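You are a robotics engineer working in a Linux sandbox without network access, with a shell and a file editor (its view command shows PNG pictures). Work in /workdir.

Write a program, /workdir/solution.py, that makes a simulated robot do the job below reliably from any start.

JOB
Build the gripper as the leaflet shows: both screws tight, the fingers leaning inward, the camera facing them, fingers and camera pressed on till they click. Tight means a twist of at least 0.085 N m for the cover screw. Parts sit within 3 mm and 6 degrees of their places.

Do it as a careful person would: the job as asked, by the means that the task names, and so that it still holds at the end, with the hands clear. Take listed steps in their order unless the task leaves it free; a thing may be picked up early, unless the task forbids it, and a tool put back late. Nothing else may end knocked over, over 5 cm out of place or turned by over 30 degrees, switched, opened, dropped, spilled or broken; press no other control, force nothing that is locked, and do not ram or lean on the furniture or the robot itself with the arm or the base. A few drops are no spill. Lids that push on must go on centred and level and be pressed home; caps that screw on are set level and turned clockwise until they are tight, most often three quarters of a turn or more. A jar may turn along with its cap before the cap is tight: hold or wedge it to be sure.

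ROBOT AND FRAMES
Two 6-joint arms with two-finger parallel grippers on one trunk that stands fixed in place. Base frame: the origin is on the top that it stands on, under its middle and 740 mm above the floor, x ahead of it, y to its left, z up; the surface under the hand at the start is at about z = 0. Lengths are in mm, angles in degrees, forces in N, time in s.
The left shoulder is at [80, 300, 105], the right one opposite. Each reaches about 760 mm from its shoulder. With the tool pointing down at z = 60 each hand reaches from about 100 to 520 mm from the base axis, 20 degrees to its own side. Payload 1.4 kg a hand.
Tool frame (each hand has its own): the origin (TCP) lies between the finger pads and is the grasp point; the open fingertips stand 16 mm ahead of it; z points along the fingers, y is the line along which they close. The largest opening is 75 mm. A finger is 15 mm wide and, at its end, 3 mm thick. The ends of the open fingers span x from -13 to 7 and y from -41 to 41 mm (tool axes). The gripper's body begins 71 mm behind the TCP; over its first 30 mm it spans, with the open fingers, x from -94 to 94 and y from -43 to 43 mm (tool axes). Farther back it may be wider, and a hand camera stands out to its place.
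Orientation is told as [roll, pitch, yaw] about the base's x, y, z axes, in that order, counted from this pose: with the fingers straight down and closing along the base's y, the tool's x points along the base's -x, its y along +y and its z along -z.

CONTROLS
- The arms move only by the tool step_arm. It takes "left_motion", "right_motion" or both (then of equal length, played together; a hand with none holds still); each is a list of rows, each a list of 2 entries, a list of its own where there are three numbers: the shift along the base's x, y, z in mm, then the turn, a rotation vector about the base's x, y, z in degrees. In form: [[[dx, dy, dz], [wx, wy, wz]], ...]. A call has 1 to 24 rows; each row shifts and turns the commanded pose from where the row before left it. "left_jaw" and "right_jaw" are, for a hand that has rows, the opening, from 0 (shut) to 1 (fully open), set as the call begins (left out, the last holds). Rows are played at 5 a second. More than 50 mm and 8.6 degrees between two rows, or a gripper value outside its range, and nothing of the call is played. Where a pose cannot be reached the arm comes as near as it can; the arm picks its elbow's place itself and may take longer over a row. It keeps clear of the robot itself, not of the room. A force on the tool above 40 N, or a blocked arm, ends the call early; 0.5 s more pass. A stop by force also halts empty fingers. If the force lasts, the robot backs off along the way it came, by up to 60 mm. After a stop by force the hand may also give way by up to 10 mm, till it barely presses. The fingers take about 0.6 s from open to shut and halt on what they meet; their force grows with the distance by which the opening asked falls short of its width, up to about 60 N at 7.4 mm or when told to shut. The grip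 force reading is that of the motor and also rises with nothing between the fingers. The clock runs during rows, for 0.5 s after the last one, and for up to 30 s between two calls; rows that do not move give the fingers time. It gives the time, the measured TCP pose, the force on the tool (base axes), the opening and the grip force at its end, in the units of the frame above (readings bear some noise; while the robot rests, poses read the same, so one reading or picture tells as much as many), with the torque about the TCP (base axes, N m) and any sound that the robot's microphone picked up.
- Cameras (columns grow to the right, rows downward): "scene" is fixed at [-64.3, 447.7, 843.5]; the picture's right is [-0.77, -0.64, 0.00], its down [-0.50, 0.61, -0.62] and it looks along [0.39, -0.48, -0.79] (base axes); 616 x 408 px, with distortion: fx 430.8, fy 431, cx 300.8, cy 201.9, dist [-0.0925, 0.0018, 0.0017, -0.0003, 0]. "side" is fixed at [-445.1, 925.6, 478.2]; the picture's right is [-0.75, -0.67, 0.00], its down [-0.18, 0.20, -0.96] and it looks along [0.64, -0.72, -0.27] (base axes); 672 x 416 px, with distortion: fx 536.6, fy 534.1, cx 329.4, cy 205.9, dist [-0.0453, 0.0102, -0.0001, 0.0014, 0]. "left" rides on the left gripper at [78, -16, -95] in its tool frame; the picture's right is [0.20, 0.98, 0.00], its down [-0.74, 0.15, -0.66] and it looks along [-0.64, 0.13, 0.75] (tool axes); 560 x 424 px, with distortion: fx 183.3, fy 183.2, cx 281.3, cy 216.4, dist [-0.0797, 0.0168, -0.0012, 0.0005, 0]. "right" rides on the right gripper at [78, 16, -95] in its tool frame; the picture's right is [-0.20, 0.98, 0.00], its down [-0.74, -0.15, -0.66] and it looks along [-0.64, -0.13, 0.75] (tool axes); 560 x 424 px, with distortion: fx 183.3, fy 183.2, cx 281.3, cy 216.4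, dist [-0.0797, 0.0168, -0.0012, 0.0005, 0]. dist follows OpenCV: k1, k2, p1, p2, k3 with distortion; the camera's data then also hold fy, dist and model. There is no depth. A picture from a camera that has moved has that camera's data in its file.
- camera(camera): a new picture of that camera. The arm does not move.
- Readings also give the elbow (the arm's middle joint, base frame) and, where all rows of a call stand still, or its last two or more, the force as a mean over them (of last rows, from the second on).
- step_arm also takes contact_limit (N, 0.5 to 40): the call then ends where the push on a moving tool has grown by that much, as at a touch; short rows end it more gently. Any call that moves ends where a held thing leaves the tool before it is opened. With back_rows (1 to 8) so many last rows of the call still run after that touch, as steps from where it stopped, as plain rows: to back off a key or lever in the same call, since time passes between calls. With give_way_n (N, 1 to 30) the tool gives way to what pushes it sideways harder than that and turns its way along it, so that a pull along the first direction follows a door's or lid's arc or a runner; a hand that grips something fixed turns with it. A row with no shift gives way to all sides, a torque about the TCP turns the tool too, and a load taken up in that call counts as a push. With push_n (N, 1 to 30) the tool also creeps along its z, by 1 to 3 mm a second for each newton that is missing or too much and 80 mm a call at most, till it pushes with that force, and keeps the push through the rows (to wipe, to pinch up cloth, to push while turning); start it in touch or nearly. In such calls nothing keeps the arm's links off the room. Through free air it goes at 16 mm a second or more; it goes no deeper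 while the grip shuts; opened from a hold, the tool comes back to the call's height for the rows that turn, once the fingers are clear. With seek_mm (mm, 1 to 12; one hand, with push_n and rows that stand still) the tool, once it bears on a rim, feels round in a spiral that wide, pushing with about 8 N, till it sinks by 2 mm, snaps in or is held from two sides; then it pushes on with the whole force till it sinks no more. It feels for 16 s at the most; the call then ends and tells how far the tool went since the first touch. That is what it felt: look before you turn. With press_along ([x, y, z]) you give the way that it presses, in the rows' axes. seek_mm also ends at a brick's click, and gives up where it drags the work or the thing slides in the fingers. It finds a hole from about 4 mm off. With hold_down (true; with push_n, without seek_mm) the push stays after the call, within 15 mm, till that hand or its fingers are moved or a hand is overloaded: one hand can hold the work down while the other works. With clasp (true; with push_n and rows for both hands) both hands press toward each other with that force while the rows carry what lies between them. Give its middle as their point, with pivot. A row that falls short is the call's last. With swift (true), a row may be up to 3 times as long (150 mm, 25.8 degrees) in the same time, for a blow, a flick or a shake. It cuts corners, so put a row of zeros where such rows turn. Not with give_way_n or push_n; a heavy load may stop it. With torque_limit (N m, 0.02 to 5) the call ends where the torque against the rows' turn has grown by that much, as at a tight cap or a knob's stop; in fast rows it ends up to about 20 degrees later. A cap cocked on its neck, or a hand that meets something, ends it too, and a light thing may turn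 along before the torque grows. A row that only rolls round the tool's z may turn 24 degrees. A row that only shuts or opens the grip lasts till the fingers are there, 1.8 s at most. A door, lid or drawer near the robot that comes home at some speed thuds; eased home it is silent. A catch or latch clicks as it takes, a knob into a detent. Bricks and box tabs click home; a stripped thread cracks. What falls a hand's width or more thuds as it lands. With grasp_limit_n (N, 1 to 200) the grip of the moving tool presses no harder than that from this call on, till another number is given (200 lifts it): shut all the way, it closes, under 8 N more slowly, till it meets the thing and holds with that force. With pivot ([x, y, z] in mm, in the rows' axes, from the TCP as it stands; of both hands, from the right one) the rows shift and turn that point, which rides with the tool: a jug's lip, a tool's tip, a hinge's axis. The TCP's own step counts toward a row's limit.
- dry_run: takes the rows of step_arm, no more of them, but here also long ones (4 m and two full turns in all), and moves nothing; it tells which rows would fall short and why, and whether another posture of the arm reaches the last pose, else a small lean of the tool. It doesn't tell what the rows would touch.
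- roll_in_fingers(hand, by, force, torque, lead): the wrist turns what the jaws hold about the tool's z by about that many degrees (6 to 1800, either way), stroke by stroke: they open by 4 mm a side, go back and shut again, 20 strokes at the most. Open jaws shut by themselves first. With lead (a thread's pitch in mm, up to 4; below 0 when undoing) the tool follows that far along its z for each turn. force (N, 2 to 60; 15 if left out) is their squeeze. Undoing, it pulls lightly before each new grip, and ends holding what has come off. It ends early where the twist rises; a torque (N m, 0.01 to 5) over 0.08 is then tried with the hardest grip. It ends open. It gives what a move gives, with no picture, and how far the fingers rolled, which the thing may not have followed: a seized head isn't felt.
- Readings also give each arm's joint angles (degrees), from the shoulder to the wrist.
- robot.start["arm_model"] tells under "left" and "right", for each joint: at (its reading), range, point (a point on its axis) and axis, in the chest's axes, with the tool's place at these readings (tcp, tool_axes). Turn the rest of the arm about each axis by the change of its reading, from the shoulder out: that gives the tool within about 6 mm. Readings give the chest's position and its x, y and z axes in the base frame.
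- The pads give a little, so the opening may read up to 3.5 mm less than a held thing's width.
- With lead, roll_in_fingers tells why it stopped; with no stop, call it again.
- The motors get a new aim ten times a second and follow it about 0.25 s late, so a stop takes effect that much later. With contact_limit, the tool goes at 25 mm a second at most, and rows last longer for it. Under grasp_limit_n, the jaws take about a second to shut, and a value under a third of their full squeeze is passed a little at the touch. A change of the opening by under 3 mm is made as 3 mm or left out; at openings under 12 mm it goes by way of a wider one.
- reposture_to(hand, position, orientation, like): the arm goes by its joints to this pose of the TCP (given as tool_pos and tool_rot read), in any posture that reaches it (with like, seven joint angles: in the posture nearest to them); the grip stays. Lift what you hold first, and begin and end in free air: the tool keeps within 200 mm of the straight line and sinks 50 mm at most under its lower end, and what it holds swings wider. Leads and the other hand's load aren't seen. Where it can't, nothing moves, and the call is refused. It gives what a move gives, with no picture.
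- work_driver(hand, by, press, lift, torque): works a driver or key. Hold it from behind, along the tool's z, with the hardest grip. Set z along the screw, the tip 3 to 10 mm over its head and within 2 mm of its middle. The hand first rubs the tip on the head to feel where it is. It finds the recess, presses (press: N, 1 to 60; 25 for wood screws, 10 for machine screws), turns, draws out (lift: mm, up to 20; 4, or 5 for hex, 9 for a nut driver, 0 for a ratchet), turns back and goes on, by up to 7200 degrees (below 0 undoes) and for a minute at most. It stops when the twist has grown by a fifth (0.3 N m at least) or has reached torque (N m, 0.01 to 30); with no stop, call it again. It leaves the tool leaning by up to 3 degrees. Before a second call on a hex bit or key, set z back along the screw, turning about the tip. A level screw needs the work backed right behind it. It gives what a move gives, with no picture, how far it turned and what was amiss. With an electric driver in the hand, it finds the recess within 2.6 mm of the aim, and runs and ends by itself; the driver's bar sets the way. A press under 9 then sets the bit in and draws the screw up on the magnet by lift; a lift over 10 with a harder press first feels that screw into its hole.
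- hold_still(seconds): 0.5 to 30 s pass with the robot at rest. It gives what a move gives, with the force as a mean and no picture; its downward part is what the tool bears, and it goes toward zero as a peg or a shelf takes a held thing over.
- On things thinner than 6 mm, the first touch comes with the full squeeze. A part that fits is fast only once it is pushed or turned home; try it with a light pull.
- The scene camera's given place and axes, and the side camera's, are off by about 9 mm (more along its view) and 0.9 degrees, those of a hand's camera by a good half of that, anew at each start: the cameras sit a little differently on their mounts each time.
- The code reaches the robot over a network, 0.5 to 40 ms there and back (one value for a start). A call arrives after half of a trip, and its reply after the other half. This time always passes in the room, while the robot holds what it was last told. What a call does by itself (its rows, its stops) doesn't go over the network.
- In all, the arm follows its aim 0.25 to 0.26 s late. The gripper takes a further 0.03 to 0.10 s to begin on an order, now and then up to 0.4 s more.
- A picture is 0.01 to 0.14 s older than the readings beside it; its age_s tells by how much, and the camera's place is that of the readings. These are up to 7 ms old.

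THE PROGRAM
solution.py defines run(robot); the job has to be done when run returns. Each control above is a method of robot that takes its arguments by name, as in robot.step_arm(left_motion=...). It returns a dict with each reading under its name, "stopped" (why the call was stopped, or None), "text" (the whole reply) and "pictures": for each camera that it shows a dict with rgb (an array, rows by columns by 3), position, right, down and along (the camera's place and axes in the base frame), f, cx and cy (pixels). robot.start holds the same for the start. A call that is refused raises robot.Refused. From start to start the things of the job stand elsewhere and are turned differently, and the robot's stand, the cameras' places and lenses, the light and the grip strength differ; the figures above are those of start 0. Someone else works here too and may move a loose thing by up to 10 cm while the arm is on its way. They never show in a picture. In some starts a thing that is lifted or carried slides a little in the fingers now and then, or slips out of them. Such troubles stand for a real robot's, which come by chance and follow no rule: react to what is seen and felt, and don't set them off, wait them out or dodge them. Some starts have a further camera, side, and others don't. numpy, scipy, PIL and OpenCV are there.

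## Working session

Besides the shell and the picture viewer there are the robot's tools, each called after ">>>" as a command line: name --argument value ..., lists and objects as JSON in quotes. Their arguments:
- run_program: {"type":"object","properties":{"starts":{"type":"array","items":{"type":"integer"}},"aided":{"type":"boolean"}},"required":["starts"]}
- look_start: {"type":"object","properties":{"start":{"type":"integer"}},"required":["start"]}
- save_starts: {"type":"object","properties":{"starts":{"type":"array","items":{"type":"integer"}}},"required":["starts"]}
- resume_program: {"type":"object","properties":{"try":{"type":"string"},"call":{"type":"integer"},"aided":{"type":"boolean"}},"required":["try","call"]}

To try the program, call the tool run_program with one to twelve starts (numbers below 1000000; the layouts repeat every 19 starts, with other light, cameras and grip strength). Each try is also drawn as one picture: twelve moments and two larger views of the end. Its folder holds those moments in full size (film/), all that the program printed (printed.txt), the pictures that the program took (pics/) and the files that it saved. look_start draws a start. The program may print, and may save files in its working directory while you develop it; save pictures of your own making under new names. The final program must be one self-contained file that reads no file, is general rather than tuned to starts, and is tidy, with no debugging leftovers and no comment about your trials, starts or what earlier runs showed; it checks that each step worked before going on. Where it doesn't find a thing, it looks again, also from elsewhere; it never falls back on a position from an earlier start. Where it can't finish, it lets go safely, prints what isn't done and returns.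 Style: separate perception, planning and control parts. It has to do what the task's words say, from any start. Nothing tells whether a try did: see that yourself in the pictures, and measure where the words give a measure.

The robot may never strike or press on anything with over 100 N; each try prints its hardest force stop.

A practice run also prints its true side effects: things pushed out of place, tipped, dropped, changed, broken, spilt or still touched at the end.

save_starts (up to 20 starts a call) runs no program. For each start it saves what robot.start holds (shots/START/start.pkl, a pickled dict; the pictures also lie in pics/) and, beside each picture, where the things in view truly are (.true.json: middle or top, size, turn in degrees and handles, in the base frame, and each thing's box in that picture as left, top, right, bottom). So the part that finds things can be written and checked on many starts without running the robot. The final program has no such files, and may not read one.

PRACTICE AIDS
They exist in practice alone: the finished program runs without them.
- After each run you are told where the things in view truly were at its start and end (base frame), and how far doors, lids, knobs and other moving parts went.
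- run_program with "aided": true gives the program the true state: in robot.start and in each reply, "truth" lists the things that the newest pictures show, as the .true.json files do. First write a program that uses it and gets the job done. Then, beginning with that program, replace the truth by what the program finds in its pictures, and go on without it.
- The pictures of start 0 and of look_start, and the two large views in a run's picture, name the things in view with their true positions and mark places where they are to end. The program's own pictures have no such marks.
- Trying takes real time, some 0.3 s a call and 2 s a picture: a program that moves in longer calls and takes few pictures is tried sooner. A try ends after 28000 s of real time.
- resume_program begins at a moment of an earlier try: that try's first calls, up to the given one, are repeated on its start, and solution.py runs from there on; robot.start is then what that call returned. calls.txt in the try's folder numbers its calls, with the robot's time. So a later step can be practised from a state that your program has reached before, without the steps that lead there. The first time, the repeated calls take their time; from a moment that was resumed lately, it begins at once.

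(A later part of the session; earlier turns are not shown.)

```bash
cd /workdir; cat src/k_job.py
```

```text
# ----------------------------------------------------------------------------
# The job
# ----------------------------------------------------------------------------

LOOSE_KINDS = (HOLDER, COVER, RACK, CAMERA, TIP, PINION, MOTOR, FINGER, SCREW)
MISHAPS = (Trouble, ArithmeticError, LookupError, ValueError, cv2.error)
THREAD = 6.0
TIGHT = 0.14
SEARCH = np.array([0.55 * np.sqrt(max(k - 2, 0)) * np.array([np.cos(2.4 * k), np.sin(2.4 * k)]) for k in range(18)])


@dataclass(eq=False)
class Seat:
    """Where a part belongs on the one under it.

    On its way there it can catch on ledges so many mm higher, and it takes a shove (N) to pass them.
    It is pressed home with up to push (N), or else let go drop mm higher.
    """
    name: str
    kind: Kind
    under: "Seat"
    pose: np.ndarray
    ledges: tuple
    shove: float = 0.0
    push: float = 8.0
    clicks: bool = False
    drop: float = 0.0
    thing: Thing = None

    @property
    def place(self):
        return self.under.thing.pose @ self.pose

    @property
    def nominal(self):
        """Its pose in the housing's axes, as the leaflet has it."""
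        return self.under.nominal @ self.pose if self.under else self.pose

    @property
    def slide(self):
        """The seat of the slide with which it runs, if there is one."""
        return self if self.kind is RACK else self.under and self.under.slide

    def bears(self, thing):
        """Whether that thing sits here."""
        off = as_step(inv(self.place) @ thing.pose @ self.kind.alignment(thing.pose, self.place))
        return norm(off[:3]) < 2.7 and norm(off[3:]) < 15


def leaflet(housing):
    """The seats, in the order of the leaflet."""
    base = Seat("housing", HOUSING, None, np.eye(4), (), thing=housing)
    motor = Seat("motor", MOTOR, base, shift([0, 0, 24.3]), (27.7,), push=0, drop=13)
    pinion = Seat("pinion", PINION, motor, shift([0, 0, 28]), (10,))
    racks = [Seat(f"{which} slide", RACK, base, upright(x, 0, TRAY, turn), (10.5,))
             for which, x, turn in (("first", 36, 0), ("second", -36, 180))]
    cover = Seat("cover", COVER, base, shift([0, 0, RIM]), (17.5, 4))
    screws = [Seat(f"{which} screw", SCREW, base, shift([0, y, LID - 12 + THREAD]), (6,), push=4)
              for which, y in (("first", 32), ("second", -32))]
    fingers = [Seat(rack.name.replace("slide", "finger"), FINGER, rack, shift([0, 0, 15.5]), (12,), push=34, clicks=True)
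               for rack in racks]
    tips = [Seat(finger.name + "tip", TIP, finger, shift([-19, 0, 46]), (12,), shove=12, push=20) for finger in fingers]
    post = Seat("camera post", POST, base, shift([0, 53, 32.2]), (20,))
    camera = Seat("camera", CAMERA, post, shift([0, 0, 74.8]), (10,), push=34, clicks=True)
    return [motor, pinion, *racks, cover, *screws, *fingers, *tips, post, camera]


class Handler:
    """Looks for parts, takes them and sets them down."""

    def __init__(self, robot):
        self.scene = Scene(robot.start)
        self.belief = self.scene.belief
        self.rig = Rig(robot, self.belief)
        self.arms = {hand: Arm(self.rig, hand) for hand in HANDS}
        self.planner = Planner(self.scene, self.rig.postures)
        self.move, self.picture = None, None
        self.lost, self.misleading = [], []

    def survey(self):
        """Looks over the whole table with each hand in turn."""
        if self.scene.pictures: return  # dev
        for hand, arm in self.arms.items():
            self.scene.pictures.append(self.rig.picture(hand, self.rig.robot.start))
            self.scene.see_own_hand(self.scene.pictures[-1])
            arm.travel([arm.solve(shift([-48, 0, 56]) @ turned_about(arm.pose[:3, 3], [0, -8, 0]) @ arm.pose)], 10)
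            arm.travel([PARKED])
        for hand, arm in self.arms.items():
            for postures in SURVEY, SECOND_SURVEY:
                for posture in postures:
                    arm.travel([posture])
                    self.scene.pictures.append(self.rig.picture(hand))
                self.scene.see_own_hand(self.scene.pictures[-1])
                arm.travel([PARKED])
                if self.scene.locate_housing(hand):
                    break
            else:
                raise Trouble("the housing is not to be seen")

    def take_stock(self):
        for kind in LOOSE_KINDS:
            hints = self.scene.search(kind) + [None] * kind.count
            self.lost += [(kind, hint) for hint in hints[:kind.count - len(self.scene.all(kind))]]
            if kind is HOLDER and self.scene.all(HOLDER):
                self.scene.find_post(self.scene.pictures)
        self.planner.clutter = Clutter(self.scene)
        if self.lost:
            self.recover()
            self.planner.clutter = Clutter(self.scene)

    def look(self, hand, *things):
        """Takes a picture and follows the things in it; tells whether it showed the last one."""
        self.picture = self.rig.picture(hand)
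        fits = [self.scene.follow(thing, self.picture) for thing in things]
        self.fits = [f and round(f.agreement, 2) for f in fits]  # dev
        return bool(fits[-1])

    def views(self, points, targets, count, but=None):
        """Takes so many pictures of the points, one by one and from different sides."""
        for hand, tool in itertools.islice(self.planner.viewpoints(points, targets, but), count + 4):
            if count == 0:
                return
            try:
                self.go(self.arms[hand], tool, VIEW_OPENING)
            except Trouble as trouble:
                print(trouble)
                continue
            self.look(hand, self.scene.housing)
            count -= 1
            yield self.picture

    def inspect(self, thing, times=1):
        """Looks at a thing from close by, from several sides if need be; tells whether it is where it should be."""
        seen = 0
        for picture in self.views(thing.points, CLOSE_BY, times + 1, thing):
            seen += bool(self.scene.follow(thing, picture))
            log("inspect", thing.kind.name, picture.hand, seen)
            snap(self, [thing])
            if seen == times:
                break
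        return seen > 0

    def examine(self, thing):
        """Finds out anew how a thing lies; tells whether it is there at all."""
        found = self.scene.reconsider(thing, list(self.views(thing.points, CLOSE_BY, 4, thing)))
        log("examined", found, truth_of(self, thing))
        snap(self, [thing])
        return found

    def hunt(self, kind, near=None):
        """Looks for a missing thing: around where it was last known to be, then everywhere."""
        pictures = []
        cleared = [place for place in self.misleading if (norm(self.misleading - place, axis=1) < 15).sum() > 2]

        def possible(place):
            free = kind is not POST or self.planner.clutter.gap(np.array([[*place[:2], 10, 0]]))[0] > 5
            return free and all(norm(place[:2] - old[:2]) > 15 for old in cleared)

        for points, count in self.planner.hiding_places(near):
            pictures += self.views(points, FROM_AFAR, count)
            suspects = self.scene.suspects(kind, pictures[-8:], possible)
            log("hunt", kind.name, points.mean(0), len(pictures), self.scene.debug)
            for suspect in suspects[:2]:
                thing = self.belief.add(kind, suspect.pose, np.eye(6))
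                if self.examine(thing):
                    if kind is HOLDER:
                        self.scene.find_post(pictures)
                    return True
                cleared.append(thing.middle)
                self.belief.things.remove(thing)
        return False

    def lose(self, thing):
        """Forgets how a thing lies, and notes that it has to be looked for."""
        self.lost.append((thing.kind, self.belief.located(thing, self.rig.postures)[0][:3, 3]))
        self.belief.things.remove(thing)

    def distrust(self, thing):
        """Loses a thing that could not be taken; a place that keeps misleading is not believed again."""
        self.misleading.append(thing.middle)
        self.lose(thing)

    def recover(self):
        while self.lost:
            self.hunt(*self.lost.pop(0))

    def go(self, arm, goal, opening=None):
        """Brings the hand to a pose by a clear way, the other arm standing aside."""
        for other in self.arms.values():
            if other is not arm:
                self.park(other)
        (posture,), (room,) = arm.true.solve(goal)
        if room < 1:
            raise Trouble(f"the {arm.hand} arm cannot reach that far")
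        self.reach(arm, posture, opening)

    def park(self, arm):
        if np.abs(arm.posture - PARKED).max() > 5:
            self.reach(arm, PARKED)

    def reach(self, arm, posture, opening=None):
        path = self.planner.room(arm.hand).path(arm.posture, posture, max(opening or 0, arm.opening))
        if path is None:
            raise Trouble(f"no clear way for the {arm.hand} arm")
        arm.travel(path, opening)

    def close_on(self, thing, hold):
        """Comes down on a thing, looking again and again, and shuts the jaws; tells whether they hold it."""
        arm = self.arms[hold.hand]
        for stages in ((12, 2),), ((3, 1.2), (0, 0.8)):
            for height, within in stages:
                arm.settle(shift([0, 0, height]) @ thing.pose @ hold.pose, within)
            self.look(hold.hand, self.scene.housing, thing)
        return hold.grip.fits(arm.jaws(0, 4))

    def pick(self, move):
        """Makes sure that a thing is still there, and takes it up."""
        thing, hold, hand = move.thing, move.hold, move.hold.hand
        arm, rise = self.arms[hand], approach(thing.kind, move.up)

        def above():
            return shift([0, 0, rise]) @ thing.pose @ hold.pose

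        def come_over():
            self.go(arm, above(), hold.grip.opening)
            return self.look(hand, self.scene.housing, thing)

        self.belief.loosen(thing, level_spread(thing.kind, thing.pose, 2, 2, 0, 0, 0, 3))
        hidden = self.scene.bared(apply(above(), self.belief.mounts[hand][:3, 3]), thing.points, thing).mean() < 0.6
        if hidden or not come_over():
            if not self.inspect(thing, 2):
                self.distrust(thing)
                raise Trouble("it is not where it was")
            come_over()
        log("over", self.fits, hidden, truth_of(self, thing))
        snap(self, [thing])
        if not self.close_on(thing, hold):
            log("missed", arm.opening, truth_of(self, thing))
            self.distrust(thing)
            arm.jaws(hold.grip.opening, 3)
            arm.rise(rise)
            raise Trouble("it was not between the fingers")
        self.belief.hand_over(thing, hand, self.rig.postures)
        self.belief.clamp(thing, hold)
        self.move = move
        self.lift(arm, thing)
        self.look(hand, thing)
        log("lifted", as_step(hold.pose @ thing.pose), self.fits, arm.opening, truth_of(self, thing))

    def lift(self, arm, thing):
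        """Raises a held thing, or lets go of it if it does not come along."""
        for _ in range(2):
            arm.rise(15)
            if arm.held_back:
                arm.relax()
                self.let_go(arm, thing)
                self.distrust(thing)
                raise Trouble("it is stuck fast")

    def let_go(self, arm, thing):
        self.belief.hand_over(thing, None, self.rig.postures)
        grip, self.move = self.move.hold.grip, None
        arm.jaws(grip.opening - 1, 3)
        arm.rise(approach(thing.kind, thing.up))

    def set_down(self, arm, thing, spot):
        """Leaves a held thing on the table; if it may topple, it is looked for anew."""
        def goal(height):
            return shift([0, 0, height]) @ spot @ inv(thing.pose)

        self.go(arm, goal(25))
        self.look(arm.hand, self.scene.housing, thing)
        arm.settle(goal(4), 2, thing.middle)
        arm.slide([goal(height) for height in np.linspace(3, -4, 8)], 2)
        log("set down", as_step(inv(spot) @ arm.pose @ thing.pose), arm.force)
        arm.relax()
        self.let_go(arm, thing)
        if spot[2, 2] < 0.99:
            self.lose(thing)
        else:
            self.belief.reset(thing, upright(*thing.pose[:2, 3], 0, yaw_of(thing.pose)), spread(1.5, 1.5, 0.1, 0.1, 0.1, 2))
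            thing.clear = self.look(arm.hand, thing)
            snap(self, [thing])

    def empty_hands(self):
        """Sets down what a hand still carries, or notes that it has slipped out; opens jaws that are shut."""
        if self.move:
            move, arm = self.move, self.arms[self.move.hold.hand]
            if move.hold.grip.fits(arm.jaws(0)):
                self.lift(arm, move.thing)
                self.set_down(arm, move.thing, self.planner.resting_place(move))
                move.thing.clear = False
            else:
                print(f"The {move.thing.kind.name} has slipped out of the fingers.")
                self.move = None
                self.lose(move.thing)
                arm.rise(20)
        for arm in self.arms.values():
            if arm.shut:
                arm.jaws(arm.opening + SPARE, 3)
                arm.rise(25)


class Builder(Handler):
    """Fits the parts, one seat after the other."""

    def __init__(self, robot):
        super().__init__(robot)
        self.seats, self.todo = [], {"find the parts and fit them": None}

    def steps(self):
        for seat in self.seats:
            yield f"fit the {seat.name}", partial(self.fit, seat)
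            if seat.kind is SCREW:
                yield f"tighten the {seat.name}", partial(self.tighten, seat)
        yield "centre the slides", self.centre

    def build(self):
        if self.seats: return self.go_on()  # dev
        self.survey()
        checkpoint(self, "survey")
        self.take_stock()
        self.seats = leaflet(self.scene.housing)
        self.todo = dict(self.steps())
        checkpoint(self, "stock")
        self.go_on()  # dev
    def go_on(self):  # dev
        for name, step in list(self.todo.items()):
            self.planner.attempts = []
            self.persist(name, step)
            del self.todo[name]
            print(f"Done: {name}.")
            checkpoint(self, name.replace("fit the", "").replace(" the", "").replace(" ", ""))

    def persist(self, name, step):
        """Tries a step until it has worked, clearing up after each failure."""
        for _ in range(12):
            try:
                self.empty_hands()
                return step()
            except MISHAPS as trouble:
                print(f"Trying to {name}: {trouble}.")
                log(__import__("traceback").format_exc() * (not isinstance(trouble, Trouble)))
        raise Hopeless(f"all tries to {name} have failed")

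    def loose(self, kind):
        """The things of a kind that are still to be fitted, each of them well known."""
        for thing in self.scene.all(kind):
            if not thing.fitted and not thing.clear and not self.examine(thing):
                self.lose(thing)
        self.recover()
        if all(thing.fitted for thing in self.scene.all(kind)) and not self.hunt(kind):
            raise Hopeless(f"the {kind.name} is nowhere to be seen")
        return [thing for thing in self.scene.all(kind) if not thing.fitted]

    def fit(self, seat):
        """Brings a part to its seat, by way of spots on the table if it needs another hold."""
        turns = seat.kind.likenesses
        for _ in range(5):
            things = self.loose(seat.kind)
            for thing in things:
                if seat.bears(thing) and not seat.clicks:
                    return self.accept(thing, seat)
            places = seat.place @ shift([0, 0, seat.drop]) @ turns
            move = self.planner.choose(things, places, seat.ledges[0] - seat.drop + 12)
            if not move.thing:
                for thing in things:
                    self.distrust(thing)
                raise Trouble("no hand can take it there")
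            log(seat.name, move.merit, move.hold.hand, move.hold.grip, move.hold.liking, move.up, move.place, move.spot is not None and (move.spot[:2, 3], move.spot[2, :3]))
            arm = self.arms[move.hold.hand]
            self.planner.attempts.append(move.hold)
            self.pick(move)
            if move.spot is None:
                self.insert(arm, move.thing, seat, turns[move.place])
                return self.release(arm, move.thing, seat)
            self.set_down(arm, move.thing, move.spot)
        raise Trouble("no hold leads to the seat")

    def insert(self, arm, thing, seat, turn):
        """Lowers a held part past each ledge, lifting it and trying a little aside where it catches, and presses it home."""
        marks = list(dict.fromkeys([self.scene.housing, seat.under.thing, thing]))

        def held():
            return thing.pose @ inv(turn)

        def goal(height, aside=(0, 0)):
            return seat.place @ shift([*aside, height]) @ inv(held())

        def offset():
            return (inv(seat.place) @ arm.pose @ held())[:3, 3]

        def press(force):
            arm.push(goal(offset()[2], offset()[:2] / 2), force, held()[:3, 3])

        def look():
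            self.look(arm.hand, *marks)
            log("slip", self.move.hold.slip(thing.pose))
            if self.move.hold.slip(thing.pose) > 9:
                raise Trouble("it has slid too far in the fingers")

        self.go(arm, goal(seat.ledges[0] + 12))
        look()
        log("arrived", self.fits, offset(), arm.opening, truth_of(self, thing))
        arm.sounds.clear()
        for ledge in seat.ledges:
            drift = np.zeros(2)
            for aside in SEARCH:
                arm.settle(goal(ledge + 2.5, aside - drift), 0.7, held()[:3, 3])
                look()
                snap(self, marks[::-1]) if not aside.any() else 0
                arm.slide([goal(ledge + height, aside - drift) for height in np.linspace(1.5, -7, 9)], 2)
                drift += 0.4 * (offset()[:2] - aside)
                if seat.shove:
                    press(seat.shove)
                log("tried", self.fits, aside, offset(), arm.force)
                if offset()[2] < ledge - min(3, 0.55 * ledge) - 0.17 * seat.shove:
                    break
            else:
                raise Trouble("it does not go in")
        aside = offset()[:2] / 2
        arm.slide([goal(height, aside) for height in np.linspace(offset()[2] - 3, seat.drop - (not seat.drop), 6)], 2)
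        for force in np.linspace(0, seat.push, int(seat.push / 4) + 1)[1:]:
            if seat.clicks and arm.sounds:
                break
            press(force)
        log("pushed", seat.push and force, offset(), arm.force, arm.sounds)
        arm.relax()
        log("relaxed", offset(), arm.force)
        if seat.clicks and not arm.sounds:
            raise Trouble("it does not click")

    def release(self, arm, thing, seat):
        """Lets go of a part in its seat, and makes sure that it sits there."""
        self.let_go(arm, thing)
        self.belief.relabel(thing, seat.kind.alignment(thing.pose, seat.place))
        thing.pose = thing.pose @ shift([0, 0, -seat.drop])
        self.belief.loosen(thing, spread(2, 2, 2, 2, 2, 2))
        if seat.under.slide:
            self.loosen_slides(0.8)
        self.belief.assume(partial(self.belief.relative, thing, seat.under.thing, self.rig.postures),
                           seat.pose, [0.5, 0.5, 1.5, 0.5, 0.5, 1 if seat.kind.period else 30])
        thing.fitted = True
        seen = self.look(arm.hand, self.scene.housing, thing) or self.inspect(thing) or self.examine(thing)
        log("left", self.fits, as_step(inv(seat.place) @ thing.pose), truth_of(self, thing))
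        snap(self, [thing, seat.under.thing])
        if not seen and self.hunt(thing.kind, thing.middle):
            self.belief.things.remove(thing)
            raise Trouble("it has fallen off its seat")
        if not seat.bears(thing) and not seat.clicks:
            thing.fitted, thing.clear = False, False
            raise Trouble("it does not sit right")
        self.accept(thing, seat)

    def accept(self, thing, seat):
        self.belief.relabel(thing, seat.kind.alignment(thing.pose, seat.place))
        seat.thing, thing.fitted = thing, True

    def tighten(self, seat):
        """Turns a screw down with the fingers until it twists back hard."""
        housing, screw, home = seat.under.thing, seat.thing, seat.pose @ shift([0, 0, -THREAD])
        hand, tools = self.planner.stroke(screw, housing.pose @ home)
        if len(tools) < 6:
            raise Trouble("there is no room to turn it")
        arm, stroke, turned = self.arms[hand], inv(housing.pose) @ tools, 0.0
        self.go(arm, shift([0, 0, 25]) @ tools[0], 20)
        self.look(hand, housing, screw)
        tools = housing.pose @ stroke
        twists = [0.0, 0.0]
        while turned < 360 * THREAD + 1200:
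            arm.settle(tools[0], 1.2)
            arm.jaws(0, 4)
            reached, twist = arm.twist_through(shift([0, 0, -3 * (turned < 300)]) @ tools)
            turned, twists = turned + max(reached, 3) * Planner.STROKE_STEP, [twists[1], twist]
            arm.relax()
            arm.jaws(20)
            if min(twists) > TIGHT:
                break
            arm.slide(tools[reached::-1], 0)
        log("turned", hand, len(tools), turned, twists, arm.sounds)
        arm.rise(25)
        self.belief.loosen(screw, spread(0.2, 0.2, 3, 0.1, 0.1, 1))
        screw.pose = housing.pose @ home @ shift([0, 0, max(THREAD - turned / 360, 0) / 2])
        seen = self.look(hand, housing, screw) or self.inspect(screw)
        height = (inv(housing.pose @ home) @ screw.pose)[2, 3]
        log("tight", self.fits, height, truth_of(self, screw))
        snap(self, [screw, housing])
        if min(twists) <= TIGHT or not seen or height > 1.8:
            raise Trouble("it is not tight yet")

    def loosen_slides(self, sigma):
        """Allows for a shift of the slides and of what they carry; the pinion couples them, with some play."""
        first, second = ([seat.thing for seat in self.seats if seat.thing and seat.slide is slide]
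                         for slide in self.seats if slide.kind is RACK)
        for things, share in (first + second, 1), (first, 0.3), (second, 0.3):
            self.belief.loosen_jointly(things, share * sigma)

    def slides_drift(self):
        """Looks how far the slides stand outward of their places."""
        tips = [seat for seat in self.seats if seat.kind is TIP]
        things = self.scene.all(FINGER) + [seat.thing for seat in tips]
        self.loosen_slides(1.5)
        pictures = self.views(np.vstack([seat.thing.points for seat in tips]), CLOSE_BY, 3)
        if not sum(bool(self.scene.follow(thing, picture)) for picture in pictures for thing in things):
            raise Trouble("the fingers are not to be seen")
        log("drift", [(inv(self.scene.housing.pose @ s.nominal) @ s.thing.pose)[0, 3] for s in self.seats if s.slide], slides_truth(self))
        snap(self, things[::-1], 50)
        return np.mean([(inv(self.scene.housing.pose @ seat.nominal) @ seat.thing.pose)[0, 3] for seat in tips])

    def centre(self):
        """Pressing parts on shifts the slides: leads them back to their places by a fingertip."""
        play, drift = 0.7, 0.0
        for _ in range(6):
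            before, drift = drift, self.slides_drift()
            play = max(play + 0.6 * np.sign(before * drift), 0.3)
            tip, hold = self.planner.best_hold(self.scene.all(TIP), across(11, 10, y=18))
            if abs(drift) < 0.4 or not tip:
                return
            arm = self.arms[hold.hand]
            self.go(arm, shift([0, 0, 30]) @ tip.pose @ hold.pose, hold.grip.opening)
            self.look(arm.hand, self.scene.housing, tip)
            if self.close_on(tip, hold):
                log("gripped", arm.pose[:3, 3], arm.force, slides_truth(self))
                arm.creep(-np.sign(drift) * tip.pose[:3, 0], abs(drift) + play)
                log("led", arm.pose[:3, 3], arm.force)
            self.empty_hands()

    def withdraw(self):
        """Leaves both hands empty and clear of everything."""
        for step in (self.empty_hands, self.empty_hands, *(partial(self.park, arm) for arm in self.arms.values())):
            try:
                step()
            except MISHAPS as trouble:
                print(trouble)


def run(robot):
    builder = Builder(robot)
    try:
        builder.build()
    except (Hopeless, *MISHAPS) as trouble:
        print(f"Not finished, as {trouble}. Still to do: {', '.join(builder.todo)}.")
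    else:
        print("The gripper is built.")
    builder.withdraw()
```

```bash
cd /workdir; cat src/g_scene.py src/h_clutter.py
```

```text
# ----------------------------------------------------------------------------
# Perception: finding and following the things on the table
# ----------------------------------------------------------------------------

CELL = 3.0
TABLE = np.stack(np.meshgrid(np.arange(-150, 720, CELL), np.arange(-620, 620, CELL), indexing="ij"), -1)


def colour_share(pictures, colour, height, masking=()):
    """For each cell of the table at that height, the share of the unmasked views that see that colour there."""
    votes, total = 0, 0.05
    for picture in pictures:
        points = apply(picture.view, np.dstack([TABLE, np.broadcast_to(height, TABLE.shape[:2])])).astype(np.float32)
        pixels, distance = picture.project(points).astype(np.float32), norm(points, axis=2)
        weight = cv2.remap(picture.clear() * (1 - picture.silhouettes(masking, 1)), pixels, None, cv2.INTER_NEAREST)
        weight = weight * (points[..., 2] > 30) * ramp((inv(picture.view)[2, 3] - height) / distance, 0.25, 0.6)
        weight *= np.minimum(1, (280 / distance) ** 2)
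        found, wood = (cv2.remap(picture.colour(c), pixels, None, cv2.INTER_LINEAR) for c in (colour, WOOD))
        votes = votes + weight * found
        total = total + weight * (0.2 + 0.8 * np.minimum(found + wood, 1))
    return (votes / total).astype(np.float32)


def blurred(cells, radius):
    return cv2.GaussianBlur(cells, (0, 0), max(radius / CELL, 0.5))


def turns_of(kind, step):
    return np.arange(0, kind.period, step) if kind.period else [0.0]


@dataclass
class Sighting:
    """A pose that a thing may have, how well the pictures agree with it, and how much of them it explains.

    It is clear if no other pose explains nearly as much.
    """
    pose: np.ndarray
    merit: float
    evidence: float
    clear: bool = True


AIM_DOUBT = spread(0.5, 0.5, 0.5, 0.3, 0.3, 0.3)


class Scene:
    """What is known of the table, and the ways of learning more from pictures."""

    def __init__(self, start):
        self.belief = Belief(start)
        self.pictures = []

    def all(self, kind):
        return [thing for thing in self.belief.things if thing.kind is kind]

    @property
    def housing(self):
        return self.all(HOUSING)[0]

    def occluders(self, picture, but=None):
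        found = picture.own_hand()
        for thing in self.belief.things:
            if thing is not but:
                found.append((thing.kind.shape, self.belief.seen(thing, picture)[0]))
        return found

    def bared(self, eye, points, but=None):
        """Which of the points no thing on the table hides from there."""
        bare = np.ones(len(points), bool)
        for thing in self.belief.things:
            if thing is not but and not thing.hand:
                into = inv(thing.pose)
                bare &= ~thing.kind.shape.hides(apply(into, eye), apply(into, points), 2)
        return bare

    def see_own_hand(self, picture):
        """Learns how the camera sits on the hand from the fingers that it shows."""
        predict = partial(self.belief.seen_hand, picture.hand)
        expected, slope = predict()
        jaws = Shape.joined([(jaw, shift([0, side * picture.openings[picture.hand] / 2, 0]))
                             for side, jaw in JAWS.items()]).finish(1.5)
        doubt = slope @ self.belief.cov @ slope.T
        starts = [shift([0, 0, depth * np.sqrt(doubt[0, 0] / 25)]) @ expected for depth in (0, -8, 8)]
        fits = [fit_shape(picture, jaws, expected, doubt, [(PALM, start)], start) for start in starts]
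        fit = max(filter(None, fits), key=lambda fit: fit.agreement, default=None)
        if fit and fit.agreement > 0.6:
            self.belief.absorb(predict, fit.pose, fit.information, fit.pull)
        self.belief.aim(picture)
        return fit

    def follow(self, thing, picture, start=None):
        """Takes in what a picture tells of a thing, if it shows it about where it should be."""
        self.belief.moved(picture.hand, picture.postures[picture.hand])
        self.belief.aim(picture)
        if thing.hand:
            start = self.notice_slide(thing, picture)
        predict = partial(self.belief.seen, thing, picture)
        expected, slope = predict()
        fit = fit_shape(picture, thing.kind.shape, expected, slope @ self.belief.cov @ slope.T,
                        self.occluders(picture, thing), start)
        if not fit or fit.quality < 0.95 or (fit.bare < 0.3 and not thing.fitted):
            return None
        if self.belief.surprise(predict, fit.pose, fit.information) > 6:
            return None
        self.belief.absorb(predict, fit.pose, fit.information, fit.pull)
        self.belief.aim(picture)
        return fit

    def seeds(self, kind, pictures, floor, ground=0.0):
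        """Places that have this kind's colour and about its size, and around which there is floor."""
        size = kind.shape.high - kind.shape.low
        radius, merit = np.sqrt(size[0] * size[1]) / 2, 0
        masking = [thing for thing in self.belief.things if not thing.hand and kind is not HOUSING
                   and (kind.colour == PALE or thing.kind.colour != PALE)]
        for height in (8, size[2]) if kind is POST else (min(0.6 * size[2], 15) if radius < 25 else 4,):
            share = colour_share(pictures, kind.colour, ground + height, masking)
            merit = np.maximum(merit, blurred(share, 0.55 * radius) - blurred(share, 1.2 * radius + 6))
        merit *= ramp(blurred(floor, radius + 10), 0.1, 0.3)
        peaks = (merit == cv2.dilate(merit, np.ones((7, 7)))) & (merit > 0.07)
        return TABLE[peaks][np.argsort(-merit[peaks])]

    def views_of(self, point, colour, pictures, count=3):
        """The pictures that show that colour at that point best, from different sides."""
        choices = []
        for picture in pictures:
            seen = apply(picture.view, point)
            pixel = picture.project(seen)
            if picture.shows(seen, 12):
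                around = pixel + np.mgrid[-4:5, -4:5].reshape(2, -1).T
                clear, coloured = (sample(image, around).mean() for image in (picture.clear(), picture.colour(colour)))
                shown = clear * min(1, 0.1 + 8 * coloured)
                toward = unit(inv(picture.view)[:3, 3] - point)
                choices.append([shown * ramp(toward[2], 0.2, 0.5) / norm(seen), toward, picture])
        chosen = []
        while len(chosen) < count and choices:
            merit, toward, picture = choices.pop(int(np.argmax([choice[0] for choice in choices])))
            if merit < 1 / 900:
                break
            chosen.append(picture)
            for choice in choices:
                choice[0] *= 0.6 + 0.4 * ramp(norm(choice[1] - toward), 0, 0.6)
        return chosen

    def guesses(self, kind, poses, reach, views, others):
        """Each of the poses slid over the table to where it suits the views best, the best first."""
        step = max(1.2, reach / 8)
        steps = np.arange(-int(reach / step), int(reach / step) + 1) * step
        grid = np.stack(np.meshgrid(steps, steps, indexing="ij"), -1)
        found = []
        for pose in poses:
            total = 0
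            for picture in views:
                outline = Outline(picture, kind.shape, picture.view @ pose, others[picture], most=120)
                moved = np.tensordot(grid, [outline.flow(pose[k, :3]) for k in (0, 1)], 1)
                gap = max(1.3, step * picture.focal[0] / norm(outline.pose[:3, 3]))
                score = outline.colour_score(moved, gap) + (outline.edge_score(moved) if step < 2 else 0)
                total = total + (score + cv2.dilate(score, np.ones((3, 3)))) / 2
            best = np.unravel_index(total.argmax(), total.shape)
            found.append((total[best] / len(views), shift([*grid[best], 0]) @ pose))
        return sorted(found, key=lambda guess: -guess[0])

    def judge(self, kind, pose, views, others, doubts):
        """Fits a guess to all the views, once for each doubt; gives its merit, its weight of evidence and its new pose."""
        for sigmas in doubts:
            doubt = level_spread(kind, pose, *sigmas)
            fits = {view: fit_shape(view, kind.shape, view.view @ pose, doubt, others[view]) for view in views}
            fits = {view: fit for view, fit in fits.items() if fit}
            information, pull = np.linalg.inv(doubt), np.zeros(6)
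            for view, fit in fits.items():
                trust = np.linalg.inv(np.eye(6) / max(fit.merit * fit.bare, 1e-3) + fit.information @ AIM_DOUBT)
                information = information + trust @ fit.information
                pull = pull + trust @ (fit.pull + fit.information @ as_step(inv(view.view @ pose) @ fit.pose))
            pose = pose @ nudge(np.linalg.solve(information, pull))
        if self.intrudes(kind, pose):
            return Sighting(pose, 0, 0)
        merit = sum(fit.merit * fit.bare for fit in fits.values()) / (sum(fit.bare for fit in fits.values()) + 0.3)
        return Sighting(pose, merit, merit * sum(fit.agreement * fit.length for fit in fits.values()) ** 0.4)

    def identify(self, kind, place, pictures, rests, doubts, count=3):
        """The likeliest pose of such a thing, lying in one of the rests near that place."""
        shape, large = kind.shape, kind.shape.radius > 60
        views = self.views_of(place + min(shape.middle[2], 14) * EZ, kind.colour, pictures, count)
        if not views:
            return Sighting(shift(place), 0, 0)
        others = {picture: self.occluders(picture) for picture in views}
        step = 7.5 if large or kind is PINION else 15
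        poses = [upright(*place, turn) @ kind.lying(up) for up in rests
                 for turn in (turns_of(kind, step) if abs(up[2]) > 0.99 else range(0, 360, 15))]
        for reach in (30, 30, 10) if large else (30, 8) if kind is POST else (4 + 0.25 * shape.radius,):
            guesses = self.guesses(kind, poses, reach, views, others)
            poses = [pose for _, pose in guesses[:4 + 4 * len(rests)]]
        chosen = []
        for score, pose in guesses:
            if len(chosen) < 2 + len(rests) and score > max(0.08, 0.6 * guesses[0][0]) and all(
                    kind.unlike(pose, other) > 20 for other in chosen):
                chosen.append(pose)
        found = [self.judge(kind, pose, views, others, doubts) for pose in chosen]
        best, *rivals = sorted(found, key=lambda sighting: -sighting.evidence) or [Sighting(shift(place), 0, 0)]
        best.clear = not any(rival.evidence > 0.8 * best.evidence and kind.unlike(rival.pose, best.pose) > 20
                             for rival in rivals)
        return best

    def housing_fit(self, view, place):
        """The housing as one picture shows it near that place, however far the arm may err."""
        poses = [upright(*place, 0, turn) for turn in turns_of(HOUSING, 7.5)]
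        guesses = self.guesses(HOUSING, poses, 30, [view], {view: view.own_hand()})[:3]
        for aside, (_, pose) in itertools.product([(0, 0), *disc(36, sides=6)], guesses):
            start = view.view @ shift([*aside, 0]) @ pose
            fit = fit_shape(view, HOUSING.shape, start, spread(9, 9, 8, 3, 3, 4), view.own_hand())
            if fit and fit.agreement > 0.78 and fit.score > 0.5:
                return fit
        return None

    def locate_housing(self, hand):
        """Finds the housing in one hand's pictures, which also tells how that arm errs."""
        pictures = [picture for picture in self.pictures if picture.hand == hand]
        seeds = self.seeds(HOUSING, pictures, colour_share(pictures, WOOD, 0))[:3]
        for seed in [known.pose[:2, 3] for known in self.all(HOUSING)] + list(seeds):
            fits = [(view, self.housing_fit(view, seed)) for view in self.views_of(np.array([*seed, 30]), PALE, pictures, 4)]
            fits = sorted(((view, fit) for view, fit in fits if fit), key=lambda entry: -entry[1].score * entry[1].bare)
            log("housing", hand, [(fit.agreement, fit.score) for _, fit in fits])
            if fits and not self.all(HOUSING):
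                pose = inv(fits[0][0].view) @ fits[0][1].pose
                self.belief.add(HOUSING, upright(*pose[:2, 3], 0, yaw_of(pose)), spread(30, 30, 0.05, 0.02, 0.02, 5))
            if any(self.follow(self.housing, view, fit.pose) for view, fit in fits):
                for picture in sorted(pictures, key=lambda picture: norm(apply(picture.view, self.housing.pose[:3, 3]))):
                    self.follow(self.housing, picture)
                for picture in self.pictures:
                    self.belief.aim(picture)
                return True
        return False

    def boxes(self, but=None):
        return Boxes([(thing.pose, *corners) for thing in self.belief.things
                      if not thing.hand and thing is not but for corners in thing.kind.boxes])

    def taken(self, point, margin=3, but=None):
        """Whether a point lies in a known thing on the table."""
        return self.boxes(but).gap(np.array([[*point, margin]]))[0] < 0

    def intrudes(self, kind, pose):
        """Whether such a thing would lie in a known one of its kind; a screw, in the housing's plate or its bolts."""
        solids = [(thing.pose, *corners) for thing in self.all(kind) if not thing.hand for corners in kind.boxes]
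        solids += [(self.housing.pose, *corners) for corners in PLATE if kind is SCREW]
        cores = np.c_[apply(pose, np.mean(kind.boxes, 1)), np.ones(len(kind.boxes))]
        return bool(solids) and Boxes(solids).gap(cores).min() < 0

    def ground(self, places, bearers):
        """The height of what a thing would lie on at each of the places, if those kinds can bear it."""
        height = np.zeros(places.shape[:-1])
        for thing in self.belief.things:
            if thing.kind in bearers and not thing.hand and thing.standing:
                local = (places - thing.pose[:2, 3]) @ thing.pose[:2, :2]
                for low, high in thing.kind.boxes:
                    over = ((local > low[:2]) & (local < high[:2])).all(-1) & (np.prod((high - low)[:2]) > 410)
                    height = np.where(over, np.maximum(height, thing.pose[2, 3] + high[2]), height)
        return height

    def search(self, kind):
        """Adds the things of this kind that stand on the table or on the housing's plate; gives the places of faint ones."""
        floor = colour_share(self.pictures, WOOD, 0)
        if kind is SCREW:
            floor[norm(TABLE - self.housing.pose[:2, 3], axis=2) < 100] = 1
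        seeds = self.seeds(kind, self.pictures, floor)
        places = [place for place in np.c_[seeds, np.minimum(self.ground(seeds, [HOUSING]), 8)]
                  if not self.taken(place + 3 * EZ, 0)]
        doubt = (4, 4, 1, 0.3, 0.3, 4) if kind.shape.radius > 60 else (1.5, 1.5, 1, 0.3, 0.3, 6)
        found = [self.identify(kind, place, self.pictures, [EZ], [doubt]) for place in places[:40 if kind is SCREW else 8]]
        self.debug = [(round(s.merit, 2), s.pose[:2, 3].round().tolist()) for s in found]
        for sighting in sorted(found, key=lambda sighting: -sighting.merit):
            pose = upright(*sighting.pose[:2, 3], 8 * (sighting.pose[2, 3] > 4), yaw_of(sighting.pose))
            if sighting.merit > (0.12 if kind is PINION else 0.2) and len(self.all(kind)) < kind.count and not self.taken(
                    apply(pose, kind.boxes[0].mean(0)), 0):
                thing = self.belief.add(kind, pose, spread(3, 3, 0.1, 0.1, 0.1, 5))
                thing.clear = sighting.clear
                for picture in self.views_of(apply(pose, kind.boxes[0].mean(0)), kind.colour, self.pictures, 4):
                    self.follow(thing, picture)
        return [sighting.pose[:3, 3] for sighting in sorted(found, key=lambda sighting: -sighting.merit)
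                if sighting.merit > 0.12 and not self.taken(apply(sighting.pose, kind.centre), 5)]

    def bearers(self, kind):
        return [HOUSING] + [other for other in (HOLDER, COVER, RACK) if other is not kind]

    def suspects(self, kind, pictures, possible):
        """Where a thing of this kind may lie in any way, the likeliest first, among the possible places."""
        ground = self.ground(TABLE, self.bearers(kind))
        seeds = self.seeds(kind, pictures, np.maximum(colour_share(pictures, WOOD, 0), ground > 0), ground)
        places = [place for place in np.c_[seeds, self.ground(seeds, self.bearers(kind))]
                  if not self.taken(place + 3 * EZ, 0) and possible(place)]
        doubts = [(3, 3, 3, 10, 10, 8), (1.5, 1.5, 1.5, 5, 5, 4)]
        found = [self.identify(kind, place, pictures, kind.rests, doubts) for place in places[:20 if kind is SCREW else 7]]
        self.debug = [(round(s.merit, 2), s.pose[:3, 3].round().tolist()) for s in sorted(found, key=lambda s: -s.merit)[:4]]
        least = {BLACK: 0.22, DARK: 0.18, PALE: 0.2}.get(kind.colour, 0.04)
        return sorted((sighting for sighting in found if sighting.merit > least), key=lambda sighting: -sighting.merit)

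    def recognise(self, kind, pose, pictures):
        """How a thing lies that is thought to have about that pose, by pictures from close by."""
        place = apply(pose, kind.shape.middle)[:2]
        grounds = np.unique(self.ground(place + np.vstack([[0, 0], disc(12, sides=6)]), self.bearers(kind)).round())
        doubts = [(3, 3, 3, 10, 10, 8), (1.5, 1.5, 1.5, 5, 5, 4), (0.7, 0.7, 0.7, 1.5, 1.5, 1.5)]
        best = self.judge(kind, pose, pictures, {picture: self.occluders(picture) for picture in pictures}, doubts)
        for rests in (kind.rests, directions(30)):
            found = [self.identify(kind, np.r_[place, ground], pictures, rests, doubts, len(pictures)) for ground in grounds]
            best = max(best, *found, key=lambda sighting: sighting.evidence)
            if not 0.1 < best.merit < 0.35:
                break
        return best

    def reconsider(self, thing, pictures):
        """Replaces a thing's pose by what pictures from close by show, if they show such a thing."""
        for picture in pictures:
            self.belief.aim(picture)
        self.belief.things.remove(thing)
        sighting = self.recognise(thing.kind, thing.pose, pictures)
        self.belief.things.append(thing)
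        log("recognised", thing.kind.name, sighting.merit, sighting.clear, sighting.pose[2, :3], apply(sighting.pose, thing.kind.shape.middle))
        if sighting.merit < {SCREW: 0.17, PINION: 0.22, POST: 0.25}.get(thing.kind, 0.3):
            return False
        pose = sighting.pose @ thing.kind.alignment(sighting.pose, np.eye(4))
        self.belief.reset(thing, pose, level_spread(thing.kind, pose, 2, 2, 2, 3, 3, 3))
        thing.clear = True
        for picture in pictures:
            self.follow(thing, picture)
        return True

    def notice_slide(self, thing, picture):
        """Gives up what is known of how a held thing sits in the fingers, if it has plainly slid."""
        expected, slope = self.belief.seen(thing, picture)
        doubt, others = slope @ self.belief.cov @ slope.T, self.occluders(picture, thing)
        into = adjoint(inv(thing.pose) @ shift([0, 0, 8]))
        slide = into @ spread(4, 0.3, 4, 2, 10, 4) @ into.T
        stayed = fit_shape(picture, thing.kind.shape, expected, doubt, others)
        if stayed and stayed.quality < 1.25:
            starts = [expected @ nudge(into @ [0, 0, 0, 0, turn, 0]) for turn in (0, 12, -12)]
            slid = [fit_shape(picture, thing.kind.shape, expected, doubt + slide, others, start) for start in starts]

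            def gain(fit):
                return fit.quality - stayed.quality - 0.012 * norm(as_step(inv(stayed.pose) @ fit.pose)[3:])

            slid = max(filter(None, slid), key=gain, default=stayed)
            if gain(slid) > 0.15 and slid.quality > 1.08:
                log("SLID", stayed.quality, slid.quality, as_step(thing.pose @ inv(expected) @ slid.pose @ inv(thing.pose)))
                self.belief.loosen(thing, slide)
                return slid.pose
        return None

    def find_post(self, pictures):
        """The post stands in the holder, on the side of the key with the red handle."""
        def redness(pose):
            top = apply(pose, [62, 0, 100])
            views = self.views_of(top, RED, pictures)
            return sum(sample(view.colour(RED), view.project(apply(view.view, [top])))[0] for view in views)

        holder = self.all(HOLDER)[0].pose
        holder = max((holder, holder @ upright(0, 0, 0, 180)), key=redness)
        self.belief.add(KEY, holder @ shift([62, 0, 4]), spread(2, 2, 1, 1, 1, 5))
        post = self.belief.add(POST, holder @ shift([15, 0, 4.3]), spread(2, 2, 0.3, 0.5, 0.5, 2))
        for picture in self.views_of(apply(post.pose, [0, 0, 60]), PALE, pictures):
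            self.follow(post, picture)


class Clutter:
    """Whatever else stands about: the space through which no picture has shown the table."""
    STEP, TOP = 10.0, 340.0
    CORNER = np.array([-250.0, -750.0, 0.0])
    SIZE = (110, 151, 50)

    def __init__(self, scene):
        cells = self.CORNER + self.STEP * np.stack(np.indices(self.SIZE), -1)
        ground = cells[:, :, 0]
        beside = scene.boxes().gap(np.dstack([ground, np.full(ground.shape[:2], 30)])) < 0
        low = cells[:, :, :25].astype(np.float32)
        free = sum(self.seen_through(scene, picture, low, beside) for picture in scene.pictures) > 0.5
        height = np.where(free.any(2), self.STEP * free.argmax(2), self.TOP)
        for chain in scene.belief.chains.values():
            swept = norm(ground - chain.foot, axis=2) < 380
            height[swept] = np.minimum(height[swept], 130)
        height = ndimage.grey_opening(height, 2)
        height = np.minimum(height, self.leaning(scene, ground, height))
        self.height = np.where(ground[..., 0] > 350, ndimage.grey_closing(height, (1, 11)), height)
        self.distance = self.STEP * ndimage.distance_transform_edt(cells[..., 2] >= self.height[..., None])

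    @staticmethod
    def seen_through(scene, picture, cells, beside):
        """Which cells the picture shows against the table; beside known things, against those too."""
        known = picture.silhouettes(scene.belief.things, 3)
        masks = np.dstack([picture.colour(WOOD), np.maximum(picture.colour(WOOD), cv2.dilate(known, np.ones((3, 3))))])
        masks = cv2.erode((cv2.blur(masks * picture.clear()[..., None], (3, 3)) > 0.5).astype(np.uint8), np.ones((3, 3)))
        points = apply(picture.view, cells)
        seen = sample(masks, picture.project(points))
        downward = inv(picture.view)[2, 3] - cells[..., 2] > 0.2 * norm(points, axis=-1)
        return np.where(beside[..., None], seen[..., 1], seen[..., 0]) * picture.shows(points) * downward

    def leaning(self, scene, ground, height):
        """How high the leaflet can be, as it leans away from the robot; what is not pale may be upright."""
        pale = sample(colour_share(scene.pictures, PALE, 10), (ground[..., 1::-1] - TABLE[0, 0, ::-1]) / CELL)
        pale = ndimage.uniform_filter(pale, (3, 7))
        limit = np.full(height.shape, self.TOP)
        for row in range(1, len(limit) - 2):
            foot = (height[row - 1] < 20) & (pale[row + 2] > 0.5) & (ground[row, :, 0] > 350)
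            limit[row] = np.where(foot, 2 * self.STEP, np.minimum(limit[row - 1] + 1.9 * self.STEP, self.TOP))
        return ndimage.maximum_filter(limit * (height >= 20), (1, 3))

    def gap(self, balls):
        places = (balls[..., :3].reshape(-1, 3) - self.CORNER) / self.STEP
        distance = ndimage.map_coordinates(self.distance, places.T, order=1, mode="nearest")
        return distance.reshape(balls.shape[:-1]) - balls[..., 3] - self.STEP
```

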